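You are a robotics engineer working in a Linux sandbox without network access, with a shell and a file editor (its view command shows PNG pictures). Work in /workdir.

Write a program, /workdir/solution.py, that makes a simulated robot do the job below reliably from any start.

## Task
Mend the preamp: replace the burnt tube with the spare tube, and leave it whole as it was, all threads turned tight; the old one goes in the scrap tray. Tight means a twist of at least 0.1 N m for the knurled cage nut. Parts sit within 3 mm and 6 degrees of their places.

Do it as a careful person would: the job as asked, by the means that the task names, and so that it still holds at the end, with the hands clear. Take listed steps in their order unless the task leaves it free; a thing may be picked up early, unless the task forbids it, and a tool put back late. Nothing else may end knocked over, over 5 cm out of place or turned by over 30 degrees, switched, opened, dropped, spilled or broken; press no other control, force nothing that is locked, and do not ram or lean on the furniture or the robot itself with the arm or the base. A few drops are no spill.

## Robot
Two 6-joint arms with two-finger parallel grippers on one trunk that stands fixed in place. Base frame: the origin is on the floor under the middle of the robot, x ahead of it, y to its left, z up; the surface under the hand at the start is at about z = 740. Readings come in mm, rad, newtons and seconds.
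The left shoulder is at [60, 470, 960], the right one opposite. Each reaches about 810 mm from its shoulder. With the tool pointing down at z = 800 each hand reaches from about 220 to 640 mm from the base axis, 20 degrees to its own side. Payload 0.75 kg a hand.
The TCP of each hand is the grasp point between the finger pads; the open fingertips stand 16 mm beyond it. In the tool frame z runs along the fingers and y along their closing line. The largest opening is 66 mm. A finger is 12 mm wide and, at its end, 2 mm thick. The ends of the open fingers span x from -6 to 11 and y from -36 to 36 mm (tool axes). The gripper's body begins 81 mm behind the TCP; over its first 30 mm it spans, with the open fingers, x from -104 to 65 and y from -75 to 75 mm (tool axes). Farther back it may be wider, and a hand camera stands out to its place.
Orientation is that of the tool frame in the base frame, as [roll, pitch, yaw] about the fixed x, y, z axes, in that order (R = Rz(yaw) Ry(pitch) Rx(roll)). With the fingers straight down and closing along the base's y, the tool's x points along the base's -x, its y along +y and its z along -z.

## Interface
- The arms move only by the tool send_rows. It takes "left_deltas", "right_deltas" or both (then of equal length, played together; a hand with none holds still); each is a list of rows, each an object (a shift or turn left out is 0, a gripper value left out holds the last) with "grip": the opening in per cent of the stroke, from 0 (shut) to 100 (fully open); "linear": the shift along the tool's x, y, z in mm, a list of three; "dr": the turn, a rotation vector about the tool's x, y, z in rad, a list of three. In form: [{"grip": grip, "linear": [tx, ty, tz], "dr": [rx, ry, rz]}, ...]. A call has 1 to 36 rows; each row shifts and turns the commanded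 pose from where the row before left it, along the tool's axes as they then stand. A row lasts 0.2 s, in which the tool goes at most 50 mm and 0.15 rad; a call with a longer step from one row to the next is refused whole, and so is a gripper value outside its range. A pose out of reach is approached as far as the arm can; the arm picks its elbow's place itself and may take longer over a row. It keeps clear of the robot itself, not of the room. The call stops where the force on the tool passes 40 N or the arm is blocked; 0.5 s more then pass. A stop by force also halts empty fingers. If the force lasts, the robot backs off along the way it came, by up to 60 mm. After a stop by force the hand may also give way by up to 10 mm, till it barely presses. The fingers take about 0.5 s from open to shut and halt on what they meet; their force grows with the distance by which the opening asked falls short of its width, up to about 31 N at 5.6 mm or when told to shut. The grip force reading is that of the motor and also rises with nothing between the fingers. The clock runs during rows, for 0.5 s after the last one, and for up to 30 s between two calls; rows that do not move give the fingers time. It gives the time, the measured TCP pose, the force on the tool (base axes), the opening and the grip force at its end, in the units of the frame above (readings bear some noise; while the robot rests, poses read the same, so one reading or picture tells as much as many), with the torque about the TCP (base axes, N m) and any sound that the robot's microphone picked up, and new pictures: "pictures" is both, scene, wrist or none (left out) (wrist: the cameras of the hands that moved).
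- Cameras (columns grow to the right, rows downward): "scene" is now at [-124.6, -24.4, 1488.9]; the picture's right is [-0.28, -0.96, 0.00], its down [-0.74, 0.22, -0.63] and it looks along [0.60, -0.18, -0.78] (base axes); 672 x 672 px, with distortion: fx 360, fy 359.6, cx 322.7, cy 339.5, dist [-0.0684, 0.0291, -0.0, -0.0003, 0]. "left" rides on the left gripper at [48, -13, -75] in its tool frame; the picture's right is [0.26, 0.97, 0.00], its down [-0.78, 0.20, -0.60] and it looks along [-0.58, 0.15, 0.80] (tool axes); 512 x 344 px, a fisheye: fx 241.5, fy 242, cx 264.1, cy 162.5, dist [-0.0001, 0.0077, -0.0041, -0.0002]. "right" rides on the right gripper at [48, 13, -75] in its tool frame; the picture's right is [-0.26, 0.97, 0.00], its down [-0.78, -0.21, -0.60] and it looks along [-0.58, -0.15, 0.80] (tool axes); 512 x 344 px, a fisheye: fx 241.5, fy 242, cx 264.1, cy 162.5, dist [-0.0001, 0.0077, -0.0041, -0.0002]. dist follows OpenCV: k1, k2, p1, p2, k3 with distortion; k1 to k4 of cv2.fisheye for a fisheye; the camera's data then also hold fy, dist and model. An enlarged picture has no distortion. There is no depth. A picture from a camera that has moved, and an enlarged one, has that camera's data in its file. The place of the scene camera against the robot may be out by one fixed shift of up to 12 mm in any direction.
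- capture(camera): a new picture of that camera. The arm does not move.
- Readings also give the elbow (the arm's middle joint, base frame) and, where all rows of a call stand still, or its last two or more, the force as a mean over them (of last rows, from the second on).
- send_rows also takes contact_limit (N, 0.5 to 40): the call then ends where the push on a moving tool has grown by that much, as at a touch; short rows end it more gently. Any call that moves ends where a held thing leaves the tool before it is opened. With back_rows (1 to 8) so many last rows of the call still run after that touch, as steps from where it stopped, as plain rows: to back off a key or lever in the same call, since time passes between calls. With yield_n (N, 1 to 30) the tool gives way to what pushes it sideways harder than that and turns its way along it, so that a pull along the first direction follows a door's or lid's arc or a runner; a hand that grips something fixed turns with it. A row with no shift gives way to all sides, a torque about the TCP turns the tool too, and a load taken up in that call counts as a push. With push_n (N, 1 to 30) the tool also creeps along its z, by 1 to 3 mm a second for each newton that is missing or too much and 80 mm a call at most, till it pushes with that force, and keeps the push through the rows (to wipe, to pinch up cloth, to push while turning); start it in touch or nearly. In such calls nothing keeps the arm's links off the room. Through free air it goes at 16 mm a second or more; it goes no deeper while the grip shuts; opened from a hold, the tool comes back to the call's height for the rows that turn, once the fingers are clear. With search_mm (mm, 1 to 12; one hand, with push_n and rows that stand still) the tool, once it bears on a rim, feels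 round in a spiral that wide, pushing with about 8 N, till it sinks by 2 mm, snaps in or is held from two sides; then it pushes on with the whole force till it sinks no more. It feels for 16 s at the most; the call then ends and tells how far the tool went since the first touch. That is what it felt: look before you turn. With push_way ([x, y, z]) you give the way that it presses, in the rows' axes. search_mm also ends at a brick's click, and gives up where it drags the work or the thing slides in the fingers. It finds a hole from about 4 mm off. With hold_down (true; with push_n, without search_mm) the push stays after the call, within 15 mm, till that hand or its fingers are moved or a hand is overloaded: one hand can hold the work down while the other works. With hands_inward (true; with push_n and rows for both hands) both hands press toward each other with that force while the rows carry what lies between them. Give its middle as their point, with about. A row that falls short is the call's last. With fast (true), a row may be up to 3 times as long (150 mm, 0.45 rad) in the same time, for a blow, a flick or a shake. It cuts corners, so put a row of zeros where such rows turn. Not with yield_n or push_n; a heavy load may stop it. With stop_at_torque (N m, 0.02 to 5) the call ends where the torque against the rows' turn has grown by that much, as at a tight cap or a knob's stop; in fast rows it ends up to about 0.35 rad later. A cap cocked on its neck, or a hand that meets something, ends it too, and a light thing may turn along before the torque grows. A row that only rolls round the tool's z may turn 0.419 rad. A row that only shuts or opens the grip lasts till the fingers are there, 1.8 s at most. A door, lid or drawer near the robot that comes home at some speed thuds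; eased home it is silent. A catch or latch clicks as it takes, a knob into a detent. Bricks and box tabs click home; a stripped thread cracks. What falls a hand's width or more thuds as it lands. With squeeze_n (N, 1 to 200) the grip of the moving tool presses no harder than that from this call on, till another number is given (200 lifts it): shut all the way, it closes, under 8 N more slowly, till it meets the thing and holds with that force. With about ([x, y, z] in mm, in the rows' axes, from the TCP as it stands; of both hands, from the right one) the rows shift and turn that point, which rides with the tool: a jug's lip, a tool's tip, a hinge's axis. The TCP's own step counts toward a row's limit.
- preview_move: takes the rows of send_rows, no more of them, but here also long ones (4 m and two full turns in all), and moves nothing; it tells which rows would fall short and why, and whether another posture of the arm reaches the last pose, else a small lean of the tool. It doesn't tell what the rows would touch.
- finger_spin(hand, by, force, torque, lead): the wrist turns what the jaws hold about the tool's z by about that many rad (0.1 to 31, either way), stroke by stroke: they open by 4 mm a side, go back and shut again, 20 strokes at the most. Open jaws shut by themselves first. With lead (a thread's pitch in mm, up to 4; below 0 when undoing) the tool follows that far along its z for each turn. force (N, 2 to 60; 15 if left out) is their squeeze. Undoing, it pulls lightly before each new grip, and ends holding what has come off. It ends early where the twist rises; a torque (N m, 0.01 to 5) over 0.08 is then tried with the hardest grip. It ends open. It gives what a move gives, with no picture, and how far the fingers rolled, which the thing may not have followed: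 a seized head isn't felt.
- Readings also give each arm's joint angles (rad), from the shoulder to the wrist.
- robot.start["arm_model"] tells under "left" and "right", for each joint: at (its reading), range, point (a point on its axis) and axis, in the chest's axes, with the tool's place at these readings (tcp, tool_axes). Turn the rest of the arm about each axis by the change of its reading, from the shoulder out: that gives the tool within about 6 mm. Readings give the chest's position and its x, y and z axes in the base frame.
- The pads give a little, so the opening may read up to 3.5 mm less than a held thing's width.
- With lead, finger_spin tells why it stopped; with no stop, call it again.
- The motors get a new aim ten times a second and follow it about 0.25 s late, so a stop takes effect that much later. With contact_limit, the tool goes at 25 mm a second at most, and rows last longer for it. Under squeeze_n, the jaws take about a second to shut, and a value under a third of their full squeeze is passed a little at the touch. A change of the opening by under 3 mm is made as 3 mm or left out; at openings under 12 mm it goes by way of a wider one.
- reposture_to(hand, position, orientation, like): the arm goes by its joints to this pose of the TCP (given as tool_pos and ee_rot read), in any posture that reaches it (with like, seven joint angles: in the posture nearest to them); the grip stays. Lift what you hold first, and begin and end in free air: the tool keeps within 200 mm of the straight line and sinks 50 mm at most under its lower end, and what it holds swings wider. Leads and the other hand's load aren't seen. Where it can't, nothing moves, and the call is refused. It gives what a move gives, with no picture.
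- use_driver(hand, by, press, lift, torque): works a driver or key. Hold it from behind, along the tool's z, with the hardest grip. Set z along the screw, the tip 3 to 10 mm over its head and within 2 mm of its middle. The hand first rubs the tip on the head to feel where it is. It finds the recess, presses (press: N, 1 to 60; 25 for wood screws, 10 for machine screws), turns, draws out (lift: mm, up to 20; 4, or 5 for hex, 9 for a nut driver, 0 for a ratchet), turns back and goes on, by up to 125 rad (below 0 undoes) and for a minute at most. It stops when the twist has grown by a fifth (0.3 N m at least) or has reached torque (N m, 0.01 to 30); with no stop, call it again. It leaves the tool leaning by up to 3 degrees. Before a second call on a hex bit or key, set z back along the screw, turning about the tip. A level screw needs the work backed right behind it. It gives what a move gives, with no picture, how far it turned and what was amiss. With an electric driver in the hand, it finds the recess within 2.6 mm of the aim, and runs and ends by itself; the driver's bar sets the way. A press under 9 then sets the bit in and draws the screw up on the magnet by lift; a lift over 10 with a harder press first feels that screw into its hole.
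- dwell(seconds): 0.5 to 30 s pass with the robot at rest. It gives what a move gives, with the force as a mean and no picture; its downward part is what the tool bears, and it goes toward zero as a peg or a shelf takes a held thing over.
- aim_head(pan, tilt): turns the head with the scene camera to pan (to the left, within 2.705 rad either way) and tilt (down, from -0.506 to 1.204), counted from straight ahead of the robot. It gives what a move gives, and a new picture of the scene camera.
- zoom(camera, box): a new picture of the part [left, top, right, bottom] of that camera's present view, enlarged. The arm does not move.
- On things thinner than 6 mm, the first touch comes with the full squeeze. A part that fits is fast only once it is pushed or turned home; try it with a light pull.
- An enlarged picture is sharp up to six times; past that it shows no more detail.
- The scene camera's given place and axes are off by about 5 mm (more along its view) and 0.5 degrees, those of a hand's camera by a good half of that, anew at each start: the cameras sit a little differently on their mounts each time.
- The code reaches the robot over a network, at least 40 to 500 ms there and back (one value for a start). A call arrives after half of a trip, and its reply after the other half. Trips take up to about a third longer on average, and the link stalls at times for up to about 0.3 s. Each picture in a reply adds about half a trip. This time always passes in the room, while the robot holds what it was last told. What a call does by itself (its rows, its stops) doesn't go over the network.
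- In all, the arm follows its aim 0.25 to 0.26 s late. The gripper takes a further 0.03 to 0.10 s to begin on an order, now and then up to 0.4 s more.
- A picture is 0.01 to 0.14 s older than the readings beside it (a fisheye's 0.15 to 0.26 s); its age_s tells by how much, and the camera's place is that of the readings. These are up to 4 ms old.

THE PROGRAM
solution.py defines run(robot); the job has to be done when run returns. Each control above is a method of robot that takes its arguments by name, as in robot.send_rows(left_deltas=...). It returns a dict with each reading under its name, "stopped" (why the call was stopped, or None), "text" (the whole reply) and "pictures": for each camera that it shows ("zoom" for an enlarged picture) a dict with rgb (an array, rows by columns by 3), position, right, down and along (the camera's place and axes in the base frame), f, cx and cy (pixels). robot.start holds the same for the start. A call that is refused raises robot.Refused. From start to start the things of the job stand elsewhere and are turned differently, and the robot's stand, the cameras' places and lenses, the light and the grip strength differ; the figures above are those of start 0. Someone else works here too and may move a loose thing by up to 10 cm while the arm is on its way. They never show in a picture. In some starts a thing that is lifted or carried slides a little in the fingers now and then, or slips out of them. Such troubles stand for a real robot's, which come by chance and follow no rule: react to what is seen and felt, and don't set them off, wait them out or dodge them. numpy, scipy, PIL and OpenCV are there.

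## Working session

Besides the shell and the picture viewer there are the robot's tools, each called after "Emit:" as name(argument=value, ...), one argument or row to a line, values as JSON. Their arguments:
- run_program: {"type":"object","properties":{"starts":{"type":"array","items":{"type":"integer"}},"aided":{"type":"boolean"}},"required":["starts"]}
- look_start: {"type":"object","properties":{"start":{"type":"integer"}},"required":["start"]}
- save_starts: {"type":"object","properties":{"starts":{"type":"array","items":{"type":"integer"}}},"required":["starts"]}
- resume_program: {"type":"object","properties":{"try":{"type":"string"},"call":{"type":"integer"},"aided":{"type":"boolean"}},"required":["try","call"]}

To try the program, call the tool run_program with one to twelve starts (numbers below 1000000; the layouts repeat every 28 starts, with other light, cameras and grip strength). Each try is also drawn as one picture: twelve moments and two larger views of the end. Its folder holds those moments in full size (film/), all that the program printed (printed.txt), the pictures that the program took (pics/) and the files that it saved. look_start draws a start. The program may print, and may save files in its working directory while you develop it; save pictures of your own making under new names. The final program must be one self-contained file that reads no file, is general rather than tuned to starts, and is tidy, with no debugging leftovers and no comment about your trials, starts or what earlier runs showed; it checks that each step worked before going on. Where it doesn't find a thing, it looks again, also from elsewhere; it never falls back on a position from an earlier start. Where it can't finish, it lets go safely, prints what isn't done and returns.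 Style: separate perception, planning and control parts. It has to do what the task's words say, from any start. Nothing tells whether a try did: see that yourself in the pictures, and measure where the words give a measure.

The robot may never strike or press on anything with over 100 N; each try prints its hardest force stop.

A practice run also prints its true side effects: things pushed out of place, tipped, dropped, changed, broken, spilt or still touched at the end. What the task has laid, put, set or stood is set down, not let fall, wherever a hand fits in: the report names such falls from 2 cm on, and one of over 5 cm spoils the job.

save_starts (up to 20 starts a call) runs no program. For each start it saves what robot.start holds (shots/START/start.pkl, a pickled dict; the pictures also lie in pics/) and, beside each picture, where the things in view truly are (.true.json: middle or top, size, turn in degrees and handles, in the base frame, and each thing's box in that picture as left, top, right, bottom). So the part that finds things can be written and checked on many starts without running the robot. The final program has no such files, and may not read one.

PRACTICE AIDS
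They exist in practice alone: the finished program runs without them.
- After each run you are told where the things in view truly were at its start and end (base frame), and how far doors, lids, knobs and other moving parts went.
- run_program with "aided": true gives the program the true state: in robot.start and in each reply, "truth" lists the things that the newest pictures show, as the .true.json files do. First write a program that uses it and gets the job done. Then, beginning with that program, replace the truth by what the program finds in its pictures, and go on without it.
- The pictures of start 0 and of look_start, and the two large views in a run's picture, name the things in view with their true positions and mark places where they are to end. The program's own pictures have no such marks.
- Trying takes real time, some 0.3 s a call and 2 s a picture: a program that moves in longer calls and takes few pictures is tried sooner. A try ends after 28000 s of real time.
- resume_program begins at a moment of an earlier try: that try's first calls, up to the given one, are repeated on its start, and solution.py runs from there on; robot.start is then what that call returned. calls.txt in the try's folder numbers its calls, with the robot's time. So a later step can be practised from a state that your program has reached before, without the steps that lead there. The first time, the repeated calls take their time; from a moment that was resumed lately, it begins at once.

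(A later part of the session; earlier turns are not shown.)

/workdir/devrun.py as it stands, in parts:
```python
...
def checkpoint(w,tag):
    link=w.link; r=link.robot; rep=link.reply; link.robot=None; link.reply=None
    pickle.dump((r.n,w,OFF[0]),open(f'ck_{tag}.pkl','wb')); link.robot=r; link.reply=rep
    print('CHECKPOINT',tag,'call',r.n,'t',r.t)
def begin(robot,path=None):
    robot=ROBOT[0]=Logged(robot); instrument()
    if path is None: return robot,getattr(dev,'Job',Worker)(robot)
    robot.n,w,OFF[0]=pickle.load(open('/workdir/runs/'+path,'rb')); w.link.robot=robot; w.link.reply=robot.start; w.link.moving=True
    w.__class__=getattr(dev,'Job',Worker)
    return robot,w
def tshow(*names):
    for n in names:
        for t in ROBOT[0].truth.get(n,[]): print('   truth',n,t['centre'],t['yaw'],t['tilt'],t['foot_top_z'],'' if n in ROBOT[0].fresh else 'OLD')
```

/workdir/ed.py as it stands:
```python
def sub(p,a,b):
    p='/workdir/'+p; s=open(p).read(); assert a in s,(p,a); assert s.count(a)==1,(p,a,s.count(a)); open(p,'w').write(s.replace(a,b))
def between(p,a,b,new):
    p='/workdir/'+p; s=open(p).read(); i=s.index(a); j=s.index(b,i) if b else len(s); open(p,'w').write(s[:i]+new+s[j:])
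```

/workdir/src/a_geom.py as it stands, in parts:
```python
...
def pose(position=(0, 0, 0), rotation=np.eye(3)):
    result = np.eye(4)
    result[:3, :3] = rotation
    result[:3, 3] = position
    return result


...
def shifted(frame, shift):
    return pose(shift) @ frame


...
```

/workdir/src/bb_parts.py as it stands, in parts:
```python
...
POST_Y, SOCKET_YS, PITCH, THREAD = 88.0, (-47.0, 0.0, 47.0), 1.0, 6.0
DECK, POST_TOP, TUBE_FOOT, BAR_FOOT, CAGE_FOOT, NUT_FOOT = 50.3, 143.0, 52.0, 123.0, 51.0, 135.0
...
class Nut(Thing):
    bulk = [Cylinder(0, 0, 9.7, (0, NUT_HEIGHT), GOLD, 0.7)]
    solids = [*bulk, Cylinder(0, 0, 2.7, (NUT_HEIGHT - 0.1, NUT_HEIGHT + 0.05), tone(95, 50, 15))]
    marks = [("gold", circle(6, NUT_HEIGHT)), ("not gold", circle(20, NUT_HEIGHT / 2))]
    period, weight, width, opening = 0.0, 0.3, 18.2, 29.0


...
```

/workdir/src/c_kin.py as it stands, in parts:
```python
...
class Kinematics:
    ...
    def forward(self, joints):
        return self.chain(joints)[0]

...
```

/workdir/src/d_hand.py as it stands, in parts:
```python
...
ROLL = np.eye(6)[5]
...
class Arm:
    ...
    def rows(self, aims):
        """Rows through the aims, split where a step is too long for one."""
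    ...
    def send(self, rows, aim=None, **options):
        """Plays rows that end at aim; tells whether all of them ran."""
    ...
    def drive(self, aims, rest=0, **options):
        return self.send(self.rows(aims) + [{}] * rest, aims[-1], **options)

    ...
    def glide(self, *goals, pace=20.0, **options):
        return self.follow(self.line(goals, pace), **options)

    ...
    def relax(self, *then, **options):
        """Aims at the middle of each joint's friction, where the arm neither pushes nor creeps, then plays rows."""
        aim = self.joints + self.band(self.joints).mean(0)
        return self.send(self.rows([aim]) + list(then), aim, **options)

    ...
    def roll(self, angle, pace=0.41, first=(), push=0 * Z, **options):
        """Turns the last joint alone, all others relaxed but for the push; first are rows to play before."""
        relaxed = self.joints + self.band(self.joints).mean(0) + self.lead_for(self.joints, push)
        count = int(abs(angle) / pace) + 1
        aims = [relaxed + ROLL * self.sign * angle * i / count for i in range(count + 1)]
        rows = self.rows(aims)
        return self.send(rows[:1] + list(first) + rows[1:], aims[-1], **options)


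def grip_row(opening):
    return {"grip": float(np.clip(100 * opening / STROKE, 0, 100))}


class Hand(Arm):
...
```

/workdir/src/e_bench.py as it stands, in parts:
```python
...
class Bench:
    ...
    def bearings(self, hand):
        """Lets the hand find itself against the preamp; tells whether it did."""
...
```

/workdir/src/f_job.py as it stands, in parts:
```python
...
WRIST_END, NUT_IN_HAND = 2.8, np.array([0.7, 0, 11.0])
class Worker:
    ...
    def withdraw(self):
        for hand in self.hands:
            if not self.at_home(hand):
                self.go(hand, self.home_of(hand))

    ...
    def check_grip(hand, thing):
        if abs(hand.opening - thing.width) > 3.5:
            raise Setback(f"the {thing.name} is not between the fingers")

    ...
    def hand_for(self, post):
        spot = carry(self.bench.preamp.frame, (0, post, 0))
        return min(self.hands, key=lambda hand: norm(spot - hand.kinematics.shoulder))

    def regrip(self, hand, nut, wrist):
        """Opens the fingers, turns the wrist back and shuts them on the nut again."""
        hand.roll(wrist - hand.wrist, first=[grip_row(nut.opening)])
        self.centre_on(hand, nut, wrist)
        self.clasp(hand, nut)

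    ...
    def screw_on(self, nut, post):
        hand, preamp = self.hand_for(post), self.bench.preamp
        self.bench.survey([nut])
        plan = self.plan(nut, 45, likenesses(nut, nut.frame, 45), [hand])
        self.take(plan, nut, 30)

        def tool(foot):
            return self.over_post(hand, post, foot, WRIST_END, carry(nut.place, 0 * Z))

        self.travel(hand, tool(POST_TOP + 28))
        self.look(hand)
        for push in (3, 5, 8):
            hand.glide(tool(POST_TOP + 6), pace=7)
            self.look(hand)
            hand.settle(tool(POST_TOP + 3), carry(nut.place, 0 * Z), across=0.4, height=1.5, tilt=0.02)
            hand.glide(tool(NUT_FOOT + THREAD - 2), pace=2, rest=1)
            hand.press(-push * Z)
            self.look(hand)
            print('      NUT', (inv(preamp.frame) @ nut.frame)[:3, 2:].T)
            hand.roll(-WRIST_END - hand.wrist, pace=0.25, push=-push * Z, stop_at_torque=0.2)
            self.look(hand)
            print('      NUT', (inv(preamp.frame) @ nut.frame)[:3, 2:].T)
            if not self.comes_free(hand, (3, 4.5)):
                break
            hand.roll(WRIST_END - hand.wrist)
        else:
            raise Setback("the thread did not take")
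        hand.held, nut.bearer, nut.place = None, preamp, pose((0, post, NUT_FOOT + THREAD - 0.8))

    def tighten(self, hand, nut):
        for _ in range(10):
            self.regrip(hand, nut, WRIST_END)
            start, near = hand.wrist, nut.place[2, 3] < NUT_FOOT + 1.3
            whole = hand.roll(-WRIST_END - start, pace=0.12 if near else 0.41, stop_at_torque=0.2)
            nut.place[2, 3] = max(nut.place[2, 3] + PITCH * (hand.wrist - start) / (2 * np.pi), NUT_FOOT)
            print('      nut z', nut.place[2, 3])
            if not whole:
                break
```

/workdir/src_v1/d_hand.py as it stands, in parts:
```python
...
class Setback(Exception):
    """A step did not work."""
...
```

Emit:
resume_program(
  try="025_start2",
  call=323,
  aided=true,
)

```text
start 2: the program crashed; ended at 629 s after 64 calls; force stops 0; side effects: none; picture: runs/027_start2/film.png
truly, at the start (base frame, mm): clamp bar middle [457.0, 60.0, 868.0], turned -90.0 degrees; tube cage middle [457.0, 60.0, 841.0], turned -90.0 degrees; left tube middle [457.0, 107.0, 830.0], turned -90.0 degrees; spare tube middle [441.0, 367.0, 754.0], turned 161.0 degrees; right tube middle [457.0, 13.0, 830.0], turned -90.0 degrees; knurled cage nut middle [457.0, 148.0, 881.0], turned -90.0 degrees; knurled cage nut middle [457.0, -28.0, 881.0], turned -90.0 degrees; burnt tube middle [457.0, 60.0, 830.0], turned -90.0 degrees; scrap tray top [490.0, -153.0, 744.0], turned -123.0 degrees; tube stand middle [424.0, 235.0, 749.0], turned -60.0 degrees; scrap tray middle [490.0, -153.0, 753.0], turned -123.0 degrees; tube preamp middle [495.0, 60.0, 811.0], turned -90.0 degrees
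truly, at the end (base frame, mm): clamp bar middle [471.0, 44.0, 868.0], turned -93.0 degrees; tube cage middle [471.0, 44.0, 841.0], turned -93.0 degrees; left tube middle [474.0, 92.0, 830.0], turned -93.0 degrees; spare tube middle [472.0, 45.0, 830.0], turned 152.0 degrees; right tube middle [469.0, -2.0, 830.0], turned -93.0 degrees; knurled cage nut middle [476.0, 133.0, 881.0], turned -23.0 degrees; knurled cage nut middle [324.0, -81.0, 746.0], turned -122.0 degrees; burnt tube middle [493.0, -146.0, 758.0], turned 148.0 degrees; scrap tray top [490.0, -152.0, 744.0], turned -123.0 degrees; tube preamp middle [510.0, 43.0, 811.0], turned -93.0 degrees; tube stand middle [424.0, 235.0, 749.0], turned -60.0 degrees; preamp leaflet middle [736.0, 49.0, 873.0], turned -103.0 degrees; scrap tray middle [490.0, -152.0, 753.0], turned -123.0 degrees
e miss [ 0.1 -0.2 -0.1] [-0.1  0.1  0.1] F [ 1.4 -3.  -7.2]
CHECKPOINT startl call 361 t 558.2
  #362 t562 roll 5.59 -> 2.80 open 29.4 T 0.02 pos [453.03 158.11 894.89]
  #363 t563 settle [-0.1  0.1 -1. ] [ 0.8  0.7 -0.1]
  #365 t568 roll -5.60 -> -2.79 open 18.2 T 0.00 pos [454.98 157.16 894.55]
      nut z 139.31081862277864
  #366 t572 roll 5.59 -> 2.79 open 29.1 T -0.05 pos [454.27 157.24 894.15]
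  #366 t572 settle [ 0.6  0.2 -0.2] [0.8 0.7 0.6]
  #368 t577 roll -5.59 -> -2.79 open 18.2 T -0.02 pos [454.68 157.51 893.79]
      nut z 138.422224913992
  #369 t581 roll 5.59 -> 2.79 open 29.1 T 0.03 pos [453.91 157.54 892.8 ]
  #370 t582 settle [ 0.1 -0.6  0.9] [ 0.1 -0.1 -0.1]
  #372 t587 roll -5.60 -> -2.79 open 18.5 T -0.07 pos [454.16 157.35 892.29]
      nut z 137.5330477310451
  #373 t591 roll 5.59 -> 2.79 open 29.4 T 0.02 pos [453.69 157.38 892.6 ]
  #375 t593 settle [-0.3  0.7  0.4] [ 0.4  0.2 -0.4]
  #377 t598 roll -5.61 -> -2.79 open 18.2 T -0.01 pos [455.54 157.02 892.37]
      nut z 136.64258643376303
  #378 t602 roll 5.59 -> 2.78 open 29.4 T 0.02 pos [455.44 156.98 892.64]
  #378 t602 settle [-0.5  0.4  0.1] [0.3 0.3 1. ]
  #380 t606 roll -5.59 -> -2.79 open 18.2 T -0.04 pos [455.46 157.13 891.71]
      nut z 135.7555598441302
  #381 t610 roll 5.59 -> 2.78 open 29.4 T 0.00 pos [455.21 157.02 891.94]
  #381 t610 settle [-0.3  0.4  0.4] [0.3 0.4 1.1]
  #384 t623 roll -5.59 -> -2.79 open 11.8 T -0.09 pos [460.91 155.3  893.43]
      nut z 135.0
  #385 t627 roll 5.59 -> 2.79 open 28.8 T -0.05 pos [458.26 154.92 894.56]
  #386 t628 settle [ 0.4 -0.1  0.4] [0.2 0.  0.1]
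Traceback (most recent call last):
  File "solution.py", line 9, in run
    w.tighten(hand,nut); checkpoint(w,'tight'+nut.name[0])
    ~~~~~~~~~^^^^^^^^^^
  File "/workdir/src/f_job.py", line 283, in tighten
    self.regrip(hand, nut, WRIST_END)
    ~~~~~~~~~~~^^^^^^^^^^^^^^^^^^^^^^
  File "/workdir/src/f_job.py", line 223, in regrip
    self.clasp(hand, nut)
    ~~~~~~~~~~^^^^^^^^^^^
  File "/workdir/src/f_job.py", line 88, in clasp
    self.check_grip(hand, thing)
    ~~~~~~~~~~~~~~~^^^^^^^^^^^^^
  File "/workdir/src/f_job.py", line 119, in check_grip
    raise Setback(f"the {thing.name} is not between the fingers")
dev.Setback: the left nut is not between the fingers
```

```bash
cd /workdir; grep -v "glide\|fit#\|search\|locate" runs/027_start2/printed.txt | cut -c1-150 | head -90
```

```text
  #324 t511 go left [ 250.  550. 1080.] miss [-0.6  0.2 -0.9] [-0.2  0.4 -0.3] q [-0.34 -0.46  1.92 -0.04  1.71 -0.39]
  #327 t512 plan l 0.1: [321.  75. 756.] lean 0 az -180 camdn e1.5 r-0.0 -> [321.  75. 756.] lean 0 az -180 camdn e1.5 r-0.0
  #329 t519 go left [321.  75. 811.] miss [4.4 1.2 3.5] [ 0.1 -0.5  0.1] q [ 1.01  0.65  1.47 -0.02  1.06 -0.1 ]
  #336 t525 settle [ 0.1  0.8 -0.4] [-0.1  0.  -0. ]
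  #340 t529 measure_hold True open 18.5 [left nut: est-true [ 2.3 -2.2 -0.7] tilt 3.1/0 yaw -59.7/-168.0 true [322.0, 70.0, 778.0]]
  #341 t537 go left [456. 158. 927.] miss [-1.8 -1.9  0.2] [ 0.3  0.1 -0.5] q [ 0.68  0.61  1.11 -0.04  1.44  2.8 ]
  #343 t538 measure_hold True open 18.5 [left nut: est-true [-1.   2.1 -1. ] tilt 3.7/0 yaw 124.6/17.0 true [460.0, 148.0, 917.0]]
  #347 t541 measure_hold True open 18.5 [left nut: est-true [-0.1  1.1 -1.3] tilt 1.1/0 yaw 124.0/16.0 true [457.0, 147.0, 896.0]]
  #349 t542 settle [ 0.3 -0.2  0.2] [-0.1 -0.3 -0.1]
  #351 t545 press [-0. -0. -3.] -> 0.1 open 18.5 F [ 8.1 -5.6 13.6]
  #353 t546 measure_hold True open 18.5 [left nut: est-true [-0.2  0.7 -0.6] tilt 1.1/0 yaw 124.1/16.0 true [457.0, 148.0, 886.0]]
      NUT [[ -0.01   0.01   1.  ]
 [  0.1   88.59 139.24]]
  #355 t554 roll -5.60 -> -2.79 open 18.5 T -0.07 pos [453.6  157.66 894.79]
  #357 t555 measure_hold True open 18.5 [left nut: est-true [-0.8  0.5 -0.4] tilt 0.7/0 yaw 163.6/55.0 true [457.0, 148.0, 886.0]]
      NUT [[ -0.01   0.01   1.  ]
 [  0.21  88.23 138.84]]
  #359 t556 press [0. 0. 3.] -> -0.2 open 18.5 F [ 11.8 -10.9 -12.8]
  #360 t557 press [0.  0.  4.5] -> 0.1 open 18.5 F [  5.3  -5.2 -19.6]
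CHECKPOINT startl call 361 t 558.2
  #362 t562 roll 5.59 -> 2.80 open 29.4 T 0.02 pos [453.03 158.11 894.89]
  #363 t563 settle [-0.1  0.1 -1. ] [ 0.8  0.7 -0.1]
  #365 t568 roll -5.60 -> -2.79 open 18.2 T 0.00 pos [454.98 157.16 894.55]
      nut z 139.31081862277864
  #366 t572 roll 5.59 -> 2.79 open 29.1 T -0.05 pos [454.27 157.24 894.15]
  #366 t572 settle [ 0.6  0.2 -0.2] [0.8 0.7 0.6]
  #368 t577 roll -5.59 -> -2.79 open 18.2 T -0.02 pos [454.68 157.51 893.79]
      nut z 138.422224913992
  #369 t581 roll 5.59 -> 2.79 open 29.1 T 0.03 pos [453.91 157.54 892.8 ]
  #370 t582 settle [ 0.1 -0.6  0.9] [ 0.1 -0.1 -0.1]
  #372 t587 roll -5.60 -> -2.79 open 18.5 T -0.07 pos [454.16 157.35 892.29]
      nut z 137.5330477310451
  #373 t591 roll 5.59 -> 2.79 open 29.4 T 0.02 pos [453.69 157.38 892.6 ]
  #375 t593 settle [-0.3  0.7  0.4] [ 0.4  0.2 -0.4]
  #377 t598 roll -5.61 -> -2.79 open 18.2 T -0.01 pos [455.54 157.02 892.37]
      nut z 136.64258643376303
  #378 t602 roll 5.59 -> 2.78 open 29.4 T 0.02 pos [455.44 156.98 892.64]
  #378 t602 settle [-0.5  0.4  0.1] [0.3 0.3 1. ]
  #380 t606 roll -5.59 -> -2.79 open 18.2 T -0.04 pos [455.46 157.13 891.71]
      nut z 135.7555598441302
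  #381 t610 roll 5.59 -> 2.78 open 29.4 T 0.00 pos [455.21 157.02 891.94]
  #381 t610 settle [-0.3  0.4  0.4] [0.3 0.4 1.1]
  #384 t623 roll -5.59 -> -2.79 open 11.8 T -0.09 pos [460.91 155.3  893.43]
      nut z 135.0
  #385 t627 roll 5.59 -> 2.79 open 28.8 T -0.05 pos [458.26 154.92 894.56]
  #386 t628 settle [ 0.4 -0.1  0.4] [0.2 0.  0.1]
Traceback (most recent call last):
  File "solution.py", line 9, in run
    w.tighten(hand,nut); checkpoint(w,'tight'+nut.name[0])
    ~~~~~~~~~^^^^^^^^^^
  File "/workdir/src/f_job.py", line 283, in tighten
    self.regrip(hand, nut, WRIST_END)
    ~~~~~~~~~~~^^^^^^^^^^^^^^^^^^^^^^
  File "/workdir/src/f_job.py", line 223, in regrip
    self.clasp(hand, nut)
    ~~~~~~~~~~^^^^^^^^^^^
  File "/workdir/src/f_job.py", line 88, in clasp
    self.check_grip(hand, thing)
    ~~~~~~~~~~~~~~~^^^^^^^^^^^^^
  File "/workdir/src/f_job.py", line 119, in check_grip
    raise Setback(f"the {thing.name} is not between the fingers")
dev.Setback: the left nut is not between the fingers
```

```bash
cd /workdir; cat > solution.py <<'E'
import sys; sys.path.insert(0,'/workdir')
from devrun import *
def run(robot):
    robot,w=begin(robot,'027_start2/ck_startl.pkl'); b=w.bench
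    nut=b.nuts[1]; hand=w.hands[0]
    for _ in range(5):
        w.regrip(hand,nut,WRIST_END); hand.roll(-WRIST_END-hand.wrist); nut.place[2,3]-=.89
    w.regrip(hand,nut,WRIST_END); checkpoint(w,'last')
    hand.roll(-2.8)
    for i in range(26):
        aim=hand.aim-ROLL*hand.sign*.1
        hand.drive([aim]); print('   step',round(hand.wrist,3),'lag',round((hand.aim-hand.joints)[5],4),'T',hand.torque,'F',hand.force,'open',hand.opening,hand.squeeze,hand.position)
        if abs(hand.torque[2])>.3 or hand.opening<17.5: break
    b.bearings(hand); tshow('knurled cage nut')
E
```

```text
(no output)
```

Emit:
resume_program(
  try="027_start2",
  call=361,
  aided=true,
)

```text
start 2: the program ran to its end; ended at 641 s after 54 calls; force stops 0; side effects: pa nut0 is still touched; picture: runs/028_start2/film.png
truly, at the start (base frame, mm): clamp bar middle [457.0, 60.0, 868.0], turned -90.0 degrees; tube cage middle [457.0, 60.0, 841.0], turned -90.0 degrees; left tube middle [457.0, 107.0, 830.0], turned -90.0 degrees; spare tube middle [441.0, 367.0, 754.0], turned 161.0 degrees; right tube middle [457.0, 13.0, 830.0], turned -90.0 degrees; knurled cage nut middle [457.0, 148.0, 881.0], turned -90.0 degrees; knurled cage nut middle [457.0, -28.0, 881.0], turned -90.0 degrees; burnt tube middle [457.0, 60.0, 830.0], turned -90.0 degrees; scrap tray top [490.0, -153.0, 744.0], turned -123.0 degrees; tube stand middle [424.0, 235.0, 749.0], turned -60.0 degrees; scrap tray middle [490.0, -153.0, 753.0], turned -123.0 degrees; tube preamp middle [495.0, 60.0, 811.0], turned -90.0 degrees
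truly, at the end (base frame, mm): clamp bar middle [457.0, 60.0, 868.0], turned -90.0 degrees; tube cage middle [457.0, 60.0, 841.0], turned -90.0 degrees; left tube middle [457.0, 107.0, 830.0], turned -90.0 degrees; spare tube middle [457.0, 60.0, 830.0], turned 155.0 degrees; right tube middle [457.0, 13.0, 830.0], turned -90.0 degrees; knurled cage nut middle [457.0, 148.0, 881.0], turned -14.0 degrees; knurled cage nut middle [324.0, -81.0, 746.0], turned -122.0 degrees; burnt tube middle [493.0, -146.0, 758.0], turned 148.0 degrees; scrap tray top [490.0, -152.0, 744.0], turned -123.0 degrees; tube preamp middle [495.0, 60.0, 811.0], turned -90.0 degrees; tube stand middle [424.0, 235.0, 749.0], turned -60.0 degrees; preamp leaflet middle [736.0, 49.0, 873.0], turned -103.0 degrees; scrap tray middle [490.0, -152.0, 753.0], turned -123.0 degrees
13  0.06] F [ 3.4 -3.4  1. ] open 18.5 21.2 [455.72 157.93 891.61]
   step -0.195 lag -0.0041 T [ 0.28 -0.02  0.  ] F [ 3.5 -3.7 -0.1] open 18.2 20.9 [455.77 157.83 891.54]
   step -0.291 lag -0.0077 T [-0.24 -0.31  0.05] F [-17.2  14.3  -6.2] open 18.2 21.5 [455.7  157.81 891.76]
   step -0.394 lag -0.0047 T [ 0.21  0.04 -0.02] F [-3.1  1.9 -0.9] open 18.2 21.3 [455.73 157.75 891.72]
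   step -0.489 lag -0.0099 T [0.27 0.4  0.08] F [ 13.9 -10.4   5.3] open 18.2 20.8 [455.91 157.82 891.48]
   step -0.592 lag -0.007 T [-0.27 -0.35  0.07] F [-5.9  4.7 -0.6] open 18.2 21.5 [455.81 157.83 891.72]
   step -0.688 lag -0.011 T [-0.21 -0.43  0.03] F [-11.    8.6  -2.9] open 18.2 20.4 [455.85 157.77 891.84]
   step -0.791 lag -0.0081 T [-0.19 -0.38  0.01] F [-11.5   8.3  -3. ] open 18.2 21.0 [455.8  157.78 891.8 ]
   step -0.883 lag -0.0156 T [-0.31 -0.39  0.08] F [-5.4  4.4 -0.2] open 18.2 21.0 [455.84 157.72 891.75]
   step -0.984 lag -0.0147 T [-0.18 -0.15  0.11] F [-4.   4.   0.5] open 18.2 20.8 [455.79 157.72 891.72]
   step -1.087 lag -0.0115 T [-0.14 -0.15  0.17] F [-6.8  6.4 -0.8] open 18.2 21.0 [455.86 157.61 891.59]
   step -1.18 lag -0.0187 T [-0.11 -0.09  0.15] F [-3.1  2.1 -0.3] open 18.2 21.3 [455.81 157.64 891.55]
   step -1.279 lag -0.0199 T [-0.29 -0.33  0.17] F [-11.6   9.4  -3. ] open 18.2 21.6 [455.91 157.71 891.63]
   step -1.381 lag -0.0184 T [-0.28 -0.36  0.18] F [-11.1   9.9  -4.4] open 18.2 21.1 [455.9  157.72 891.63]
   step -1.475 lag -0.024 T [-0.18 -0.34  0.22] F [-10.2   8.5  -0.7] open 18.2 20.9 [456.03 157.61 891.7 ]
   step -1.571 lag -0.0279 T [-0.22 -0.21  0.26] F [-9.6  7.9 -1.7] open 18.5 20.9 [456.03 157.75 891.83]
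   step -1.677 lag -0.0221 T [0.3  0.14 0.25] F [ 5.2 -4.6  0.3] open 18.8 21.1 [456.74 158.44 891.71]
   step -1.778 lag -0.0211 T [0.01 0.07 0.25] F [-11.4  11.6  -3.4] open 18.8 21.2 [457.23 159.21 891.92]
   step -1.881 lag -0.0179 T [0.19 0.29 0.29] F [ 9.4 -4.7  0.1] open 18.5 21.4 [458.32 159.25 891.65]
   step -1.983 lag -0.016 T [0.31 0.08 0.18] F [ 1.4  2.3 -0.8] open 18.2 20.5 [459.25 159.5  891.87]
   step -2.08 lag -0.019 T [0.21 0.25 0.23] F [ 5.6 -1.5  0.6] open 18.2 20.9 [459.81 159.57 891.87]
   step -2.18 lag -0.0187 T [0.27 0.09 0.15] F [ 3.7 -1.  -2.2] open 17.4 20.6 [460.59 159.54 892.  ]
   fit#415 register n=172 s=0.67 [-0.4  1.1  0.2] [ 0.1 -0.  -0.1]
   truth knurled cage nut [457.0, 148.0, 881.0] -14.0 0 [875.0, 887.0] 
   truth knurled cage nut [324.0, -81.0, 746.0] -122.0 0 [740.0, 752.0]
```

```bash
cd /workdir; python - <<'E'
from ed import *
sub('src/d_hand.py','''        return self.send(rows[:1] + list(first) + rows[1:], aims[-1], **options)
''','''        return self.send(rows[:1] + list(first) + rows[1:], aims[-1], **options)

    def wind(self, angle):
        """Turns the last joint on by a small angle; tells the twist (N m) that it then meets."""
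        self.drive([self.aim + ROLL * self.sign * angle], rest=2)
        return float(np.sign(angle) * self.torque @ self.kinematics.forward(self.joints)[:3, 2])
''')
between('src/f_job.py','''    def tighten(''',None,'''    def tighten(self, hand, nut):
        """Runs the nut down in strokes; the last bit goes in small steps, with the twist read after each."""
        twists = [0.0, 0.0]
        for _ in range(10):
            self.regrip(hand, nut, WRIST_END)
            start = hand.wrist
            run = min(2 * np.pi * (nut.place[2, 3] - NUT_FOOT) / PITCH - 2.0, start + WRIST_END)
            if run > 0.3:
                hand.roll(-run, pace=0.35, stop_at_torque=0.08)
            while hand.wrist > 0.2 - WRIST_END:
                self.check_grip(hand, nut)
                twists.append(hand.wind(-0.2))
                print('      twist', round(hand.wrist, 2), round(twists[-1], 3), hand.opening, hand.squeeze, hand.position)
                if min(twists[-3:]) > 0.12 or min(twists[-2:]) > 0.17:
                    nut.place[2, 3] = NUT_FOOT
                    return
            nut.place[2, 3] = max(nut.place[2, 3] + PITCH * (hand.wrist - start) / (2 * np.pi), NUT_FOOT)
        raise Setback(f"the {nut.name} does not come tight")
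''')
sub('src/bb_parts.py','period, weight, width, opening = 0.0, 0.3, 18.2, 29.0','period, weight, width, opening, squeeze = 0.0, 0.3, 18.2, 29.0, 200')
sub('src/f_job.py','pose((0, post, NUT_FOOT + THREAD - 0.8))','pose((0, post, NUT_FOOT + THREAD - 0.9))')
E
cat > solution.py <<'E'
import sys; sys.path.insert(0,'/workdir')
from devrun import *
def run(robot):
    robot,w=begin(robot,'028_start2/ck_last.pkl'); b=w.bench
    for nut,post in list(zip(b.nuts,(-POST_Y,POST_Y)))[::-1]:
        hand=w.hand_for(post)
        if post<0:
            w.withdraw()
            w.screw_on(nut,post); checkpoint(w,'start'+nut.name[0])
        else: nut.place[2,3]=135.56
        w.tighten(hand,nut); checkpoint(w,'tight'+nut.name[0])
        hand.relax(grip_row(nut.opening)); hand.glide(shifted(hand.frame,Z*40),pace=12); b.bearings(hand); tshow('knurled cage nut')
E
grep CHECK runs/028_start2/printed.txt
```

```text
CHECKPOINT last call 390 t 619.7
```

Emit:
resume_program(
  try="028_start2",
  call=390,
  aided=true,
)

```text
start 2: the program ran to its end; ended at 828 s after 145 calls; force stops 0; side effects: none; picture: runs/029_start2/film.png
truly, at the start (base frame, mm): clamp bar middle [457.0, 60.0, 868.0], turned -90.0 degrees; tube cage middle [457.0, 60.0, 841.0], turned -90.0 degrees; left tube middle [457.0, 107.0, 830.0], turned -90.0 degrees; spare tube middle [441.0, 367.0, 754.0], turned 161.0 degrees; right tube middle [457.0, 13.0, 830.0], turned -90.0 degrees; knurled cage nut middle [457.0, 148.0, 881.0], turned -90.0 degrees; knurled cage nut middle [457.0, -28.0, 881.0], turned -90.0 degrees; burnt tube middle [457.0, 60.0, 830.0], turned -90.0 degrees; scrap tray top [490.0, -153.0, 744.0], turned -123.0 degrees; tube stand middle [424.0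, 235.0, 749.0], turned -60.0 degrees; scrap tray middle [490.0, -153.0, 753.0], turned -123.0 degrees; tube preamp middle [495.0, 60.0, 811.0], turned -90.0 degrees
truly, at the end (base frame, mm): clamp bar middle [457.0, 59.0, 868.0], turned -90.0 degrees; tube cage middle [457.0, 60.0, 841.0], turned -90.0 degrees; left tube middle [457.0, 107.0, 830.0], turned -90.0 degrees; spare tube middle [457.0, 60.0, 830.0], turned 155.0 degrees; right tube middle [457.0, 13.0, 830.0], turned -90.0 degrees; knurled cage nut middle [457.0, 148.0, 881.0], turned -10.0 degrees; knurled cage nut middle [457.0, -28.0, 881.0], turned 0.0 degrees; burnt tube middle [493.0, -146.0, 758.0], turned 148.0 degrees; scrap tray top [490.0, -152.0, 744.0], turned -123.0 degrees; tube preamp middle [495.0, 60.0, 811.0], turned -90.0 degrees; scrap tray middle [490.0, -152.0, 753.0], turned -123.0 degrees; preamp leaflet middle [736.0, 49.0, 873.0], turned -103.0 degrees; tube stand middle [424.0, 235.0, 749.0], turned -60.0 degrees; purple t-shirt middle [492.0, 734.0, 766.0], its own corners (two of the hem, then the upper outer ends) [[510.0, 726.0, 741.0], [476.0, 785.0, 741.0], [454.0, 821.0, 745.0], [558.0, 661.0, 741.0]], the middle of its top edge [492.0, 849.0, 741.0], 24% lying open
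   1.  ]
 [  0.37 -88.36 138.51]]
  #478 t729 press [0. 0. 3.] -> 0.4 open 18.5 F [ -9.6 -11.8 -21.2]
  #479 t731 press [0.  0.  4.5] -> 0.1 open 18.2 F [ -4.   -5.5 -21. ]
  #480 t731 glide True miss [-0.  -0.  -0.5] [-0.2  0.   0.1] F [12.  11.4  0.9]
CHECKPOINT startr call 480 t 731.4
  #481 t735 roll 5.60 -> 2.79 open 29.4 T 0.00 pos [455.54 -19.7  897.41]
  #485 t739 settle [-0.1 -0.7  0.3] [-0.   0.1 -0. ]
  #487 t745 roll -5.60 -> -2.79 open 18.5 T -0.09 pos [455.06 -20.4  895.51]
  #488 t749 roll 5.59 -> 2.79 open 29.4 T 0.07 pos [453.16 -22.13 895.26]
  #492 t753 settle [-0.1  0.2 -0.4] [0.4 0.4 0.4]
  #494 t759 roll -5.59 -> -2.78 open 18.5 T 0.01 pos [455.01 -20.02 893.53]
  #495 t763 roll 5.58 -> 2.79 open 28.6 T 0.06 pos [452.34 -19.66 893.77]
  #502 t770 settle [-0.5  0.2 -2.1] [ 0.3 -0.6 -0.1]
  #504 t776 roll -5.60 -> -2.78 open 18.5 T -0.06 pos [455.06 -20.13 895.79]
  #505 t781 roll 5.58 -> 2.79 open 29.4 T -0.06 pos [455.2  -19.26 897.28]
  #508 t784 settle [ 0.1 -0.2  0.4] [ 0.5 -0.5 -0.1]
  #510 t789 roll -5.60 -> -2.79 open 18.5 T -0.03 pos [454.92 -20.   892.17]
  #511 t793 roll 5.59 -> 2.79 open 29.4 T 0.00 pos [451.89 -18.85 891.41]
  #512 t794 settle [-0.2  0.4  0.6] [ 0.4 -0.3 -0. ]
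  #514 t800 roll -5.60 -> -2.79 open 18.5 T -0.04 pos [455.09 -20.2  892.6 ]
  #515 t804 roll 5.59 -> 2.79 open 29.4 T 0.09 pos [452.69 -18.21 892.82]
  #517 t806 settle [ 0.8 -0.2  0.7] [ 0.  -0.4 -0.1]
  #519 t810 roll -2.11 -> 0.69 open 18.8 T -0.04 pos [454.41 -19.84 892.2 ]
      twist 0.49 0.031 18.8 21.4 [454.49 -19.81 892.31]
      twist 0.29 0.039 18.5 20.8 [454.72 -19.85 892.28]
      twist 0.09 0.049 18.5 20.8 [454.68 -19.92 892.53]
      twist -0.1 0.055 18.5 21.1 [454.82 -19.97 892.38]
      twist -0.3 0.095 18.5 20.7 [454.83 -20.11 892.34]
      twist -0.5 0.113 18.5 21.4 [454.87 -20.06 892.38]
      twist -0.7 0.112 18.8 20.8 [454.75 -19.96 892.33]
      twist -0.9 0.091 19.0 20.6 [454.59 -19.96 892.29]
      twist -1.1 0.084 19.0 20.9 [454.55 -19.99 892.26]
      twist -1.3 0.158 19.0 21.0 [454.46 -20.03 892.16]
      twist -1.49 0.201 19.3 21.0 [454.06 -19.87 891.9 ]
      twist -1.7 0.18 19.6 20.8 [453.18 -18.53 892.19]
CHECKPOINT tightr call 531 t 823.9
  #533 t826 glide True miss [1.3 0.7 2.7] [ 0.4 -0.5  0.1] F [ 0.3  0.3 -8.1]
   fit#535 register n=410 s=0.71 [-0.8 -0.2  0.4] [0.1 0.1 0.1]
   truth knurled cage nut [457.0, 148.0, 881.0] -10.0 0 [875.0, 887.0] 
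   truth knurled cage nut [457.0, -28.0, 881.0] 0.0 0 [875.0, 887.0]
```

```bash
cd /workdir; grep -v "glide\|fit#\|search\|locate" runs/029_start2/printed.txt | cut -c1-150 | head -100
```

```text
  #391 t621 roll -0.00 -> 2.80 open 28.6 T -0.02 pos [456.67 156.56 891.86]
  #394 t624 settle [-0.7  0.2 -0.4] [-0.5 -0.5  0. ]
  #396 t627 roll -1.52 -> 1.29 open 18.5 T -0.09 pos [454.48 156.59 892.35]
      twist 1.09 0.061 18.2 21.2 [454.52 156.83 892.31]
      twist 0.89 0.092 18.2 20.9 [454.3  157.2  892.36]
      twist 0.69 0.041 18.2 20.9 [454.41 157.46 892.49]
      twist 0.49 0.03 18.2 21.3 [454.52 157.68 892.48]
      twist 0.29 0.021 18.2 21.3 [454.59 158.03 892.53]
      twist 0.09 0.09 18.2 21.3 [454.76 158.26 892.49]
      twist -0.11 0.032 18.2 21.0 [454.95 158.38 892.6 ]
      twist -0.31 0.05 18.2 21.1 [455.18 158.53 892.59]
      twist -0.51 0.038 18.2 20.8 [455.43 158.72 892.58]
      twist -0.7 0.072 18.2 21.0 [455.63 158.77 892.56]
      twist -0.91 0.057 18.2 20.5 [455.96 158.7  892.33]
      twist -1.1 0.073 18.2 20.5 [456.25 158.7  892.34]
      twist -1.3 0.156 18.2 21.0 [456.36 158.63 892.32]
      twist -1.5 0.225 18.2 21.0 [456.53 158.66 892.27]
      twist -1.71 0.142 18.5 21.1 [457.84 159.46 892.4 ]
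CHECKPOINT tightl call 411 t 645.0
   truth knurled cage nut [457.0, 148.0, 881.0] -10.0 0 [875.0, 887.0] 
   truth knurled cage nut [324.0, -81.0, 746.0] -122.0 0 [740.0, 752.0] 
  #416 t653 go left [ 250.  550. 1080.] miss [ 1.4 -0.1 -1.3] [-0.1  0.5  0.2] q [-0.35 -0.46  1.93 -0.03  1.71 -0.41]
  #419 t654 plan r 0.0: [321. -71. 756.] lean 0 az -180 camdn e1.6 r0.1 -> [321. -71. 756.] lean 0 az -180 camdn e1.6 r0.1
  #421 t661 go right [321. -71. 811.] miss [-0.7  0.9  2.3] [-0.2 -0.3  0.4] q [ 0.94  0.59  1.57  0.07  1.   -0.11]
  #429 t669 settle [0.3 0.5 0.4] [ 0.3  0.3 -0.1]
  #433 t673 measure_hold True open 18.2 [right nut: est-true [ 0.7  6.4 -1.5] tilt 1.0/0 yaw 59.6/-122.0 true [324.0, -79.0, 777.0]]
  #434 t680 go right [454. -21. 928.] miss [ 0.5 -0.6  1.3] [ 0.2 -0.2  0. ] q [ 0.81  0.82  0.73  0.06  1.44 -2.8 ]
  #436 t681 measure_hold True open 18.2 [right nut: est-true [-0.9 -0.9 -1.6] tilt 10.6/8 yaw -154.0/25.0 true [457.0, -27.0, 917.0]]
  #440 t683 measure_hold True open 18.2 [right nut: est-true [-0.4 -0.1 -0.9] tilt 8.2/7 yaw -153.2/26.0 true [456.0, -27.0, 895.0]]
  #446 t689 settle [ 0.  -0.4  0. ] [ 0.1 -0.  -0. ]
  #448 t692 press [-0. -0. -3.] -> 0.0 open 18.2 F [ 5.1  6.6 11.9]
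  #450 t693 measure_hold True open 18.2 [right nut: est-true [ 0.1  0.2 -1.2] tilt 7.3/6 yaw -153.7/25.0 true [457.0, -28.0, 887.0]]
      NUT [[ -0.09  -0.09   0.99]
 [  0.26 -87.47 140.  ]]
  #452 t700 roll -5.60 -> -2.79 open 18.2 T -0.06 pos [454.87 -20.14 896.61]
  #454 t701 measure_hold True open 18.2 [right nut: est-true [-0.  -0.2 -1.1] tilt 7.1/6 yaw -114.3/65.0 true [457.0, -28.0, 887.0]]
      NUT [[ -0.08  -0.09   0.99]
 [  0.55 -87.82 140.3 ]]
  #456 t703 press [0. 0. 3.] -> 15.3 open 18.2 F [15.5 17.1 -0.2]
  #457 t706 roll 5.60 -> 2.79 open 18.2 T 0.06 pos [456.99 -15.8  913.42]
  #460 t708 measure_hold True open 18.2 [right nut: est-true [-0.3 -0.3 -0.5] tilt 7.2/6 yaw -153.7/26.0 true [456.0, -28.0, 893.0]]
  #468 t716 settle [-1.3 -1.3 -2.9] [-0.5 -0.1 -0.2]
  #470 t719 press [-0. -0. -5.] -> 0.2 open 18.2 F [-1.1 -1.4 10.9]
  #472 t720 measure_hold True open 18.2 [right nut: est-true [ 0.1 -0.1 -1. ] tilt 6.7/5 yaw -154.1/25.0 true [457.0, -28.0, 887.0]]
      NUT [[ -0.08  -0.08   0.99]
 [  0.27 -87.55 140.04]]
  #474 t727 roll -5.59 -> -2.79 open 18.5 T 0.02 pos [455.07 -19.49 892.91]
  #476 t728 measure_hold True open 18.2 [right nut: est-true [-0.  -0.1 -1.7] tilt 2.5/0 yaw -114.4/65.0 true [457.0, -28.0, 886.0]]
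      NUT [[ -0.04  -0.01   1.  ]
 [  0.37 -88.36 138.51]]
  #478 t729 press [0. 0. 3.] -> 0.4 open 18.5 F [ -9.6 -11.8 -21.2]
  #479 t731 press [0.  0.  4.5] -> 0.1 open 18.2 F [ -4.   -5.5 -21. ]
CHECKPOINT startr call 480 t 731.4
  #481 t735 roll 5.60 -> 2.79 open 29.4 T 0.00 pos [455.54 -19.7  897.41]
  #485 t739 settle [-0.1 -0.7  0.3] [-0.   0.1 -0. ]
  #487 t745 roll -5.60 -> -2.79 open 18.5 T -0.09 pos [455.06 -20.4  895.51]
  #488 t749 roll 5.59 -> 2.79 open 29.4 T 0.07 pos [453.16 -22.13 895.26]
  #492 t753 settle [-0.1  0.2 -0.4] [0.4 0.4 0.4]
  #494 t759 roll -5.59 -> -2.78 open 18.5 T 0.01 pos [455.01 -20.02 893.53]
  #495 t763 roll 5.58 -> 2.79 open 28.6 T 0.06 pos [452.34 -19.66 893.77]
  #502 t770 settle [-0.5  0.2 -2.1] [ 0.3 -0.6 -0.1]
  #504 t776 roll -5.60 -> -2.78 open 18.5 T -0.06 pos [455.06 -20.13 895.79]
  #505 t781 roll 5.58 -> 2.79 open 29.4 T -0.06 pos [455.2  -19.26 897.28]
  #508 t784 settle [ 0.1 -0.2  0.4] [ 0.5 -0.5 -0.1]
  #510 t789 roll -5.60 -> -2.79 open 18.5 T -0.03 pos [454.92 -20.   892.17]
  #511 t793 roll 5.59 -> 2.79 open 29.4 T 0.00 pos [451.89 -18.85 891.41]
  #512 t794 settle [-0.2  0.4  0.6] [ 0.4 -0.3 -0. ]
  #514 t800 roll -5.60 -> -2.79 open 18.5 T -0.04 pos [455.09 -20.2  892.6 ]
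  #515 t804 roll 5.59 -> 2.79 open 29.4 T 0.09 pos [452.69 -18.21 892.82]
  #517 t806 settle [ 0.8 -0.2  0.7] [ 0.  -0.4 -0.1]
  #519 t810 roll -2.11 -> 0.69 open 18.8 T -0.04 pos [454.41 -19.84 892.2 ]
      twist 0.49 0.031 18.8 21.4 [454.49 -19.81 892.31]
      twist 0.29 0.039 18.5 20.8 [454.72 -19.85 892.28]
      twist 0.09 0.049 18.5 20.8 [454.68 -19.92 892.53]
      twist -0.1 0.055 18.5 21.1 [454.82 -19.97 892.38]
      twist -0.3 0.095 18.5 20.7 [454.83 -20.11 892.34]
      twist -0.5 0.113 18.5 21.4 [454.87 -20.06 892.38]
      twist -0.7 0.112 18.8 20.8 [454.75 -19.96 892.33]
      twist -0.9 0.091 19.0 20.6 [454.59 -19.96 892.29]
      twist -1.1 0.084 19.0 20.9 [454.55 -19.99 892.26]
      twist -1.3 0.158 19.0 21.0 [454.46 -20.03 892.16]
      twist -1.49 0.201 19.3 21.0 [454.06 -19.87 891.9 ]
      twist -1.7 0.18 19.6 20.8 [453.18 -18.53 892.19]
CHECKPOINT tightr call 531 t 823.9
   truth knurled cage nut [457.0, 148.0, 881.0] -10.0 0 [875.0, 887.0] 
   truth knurled cage nut [457.0, -28.0, 881.0] 0.0 0 [875.0, 887.0] 
```

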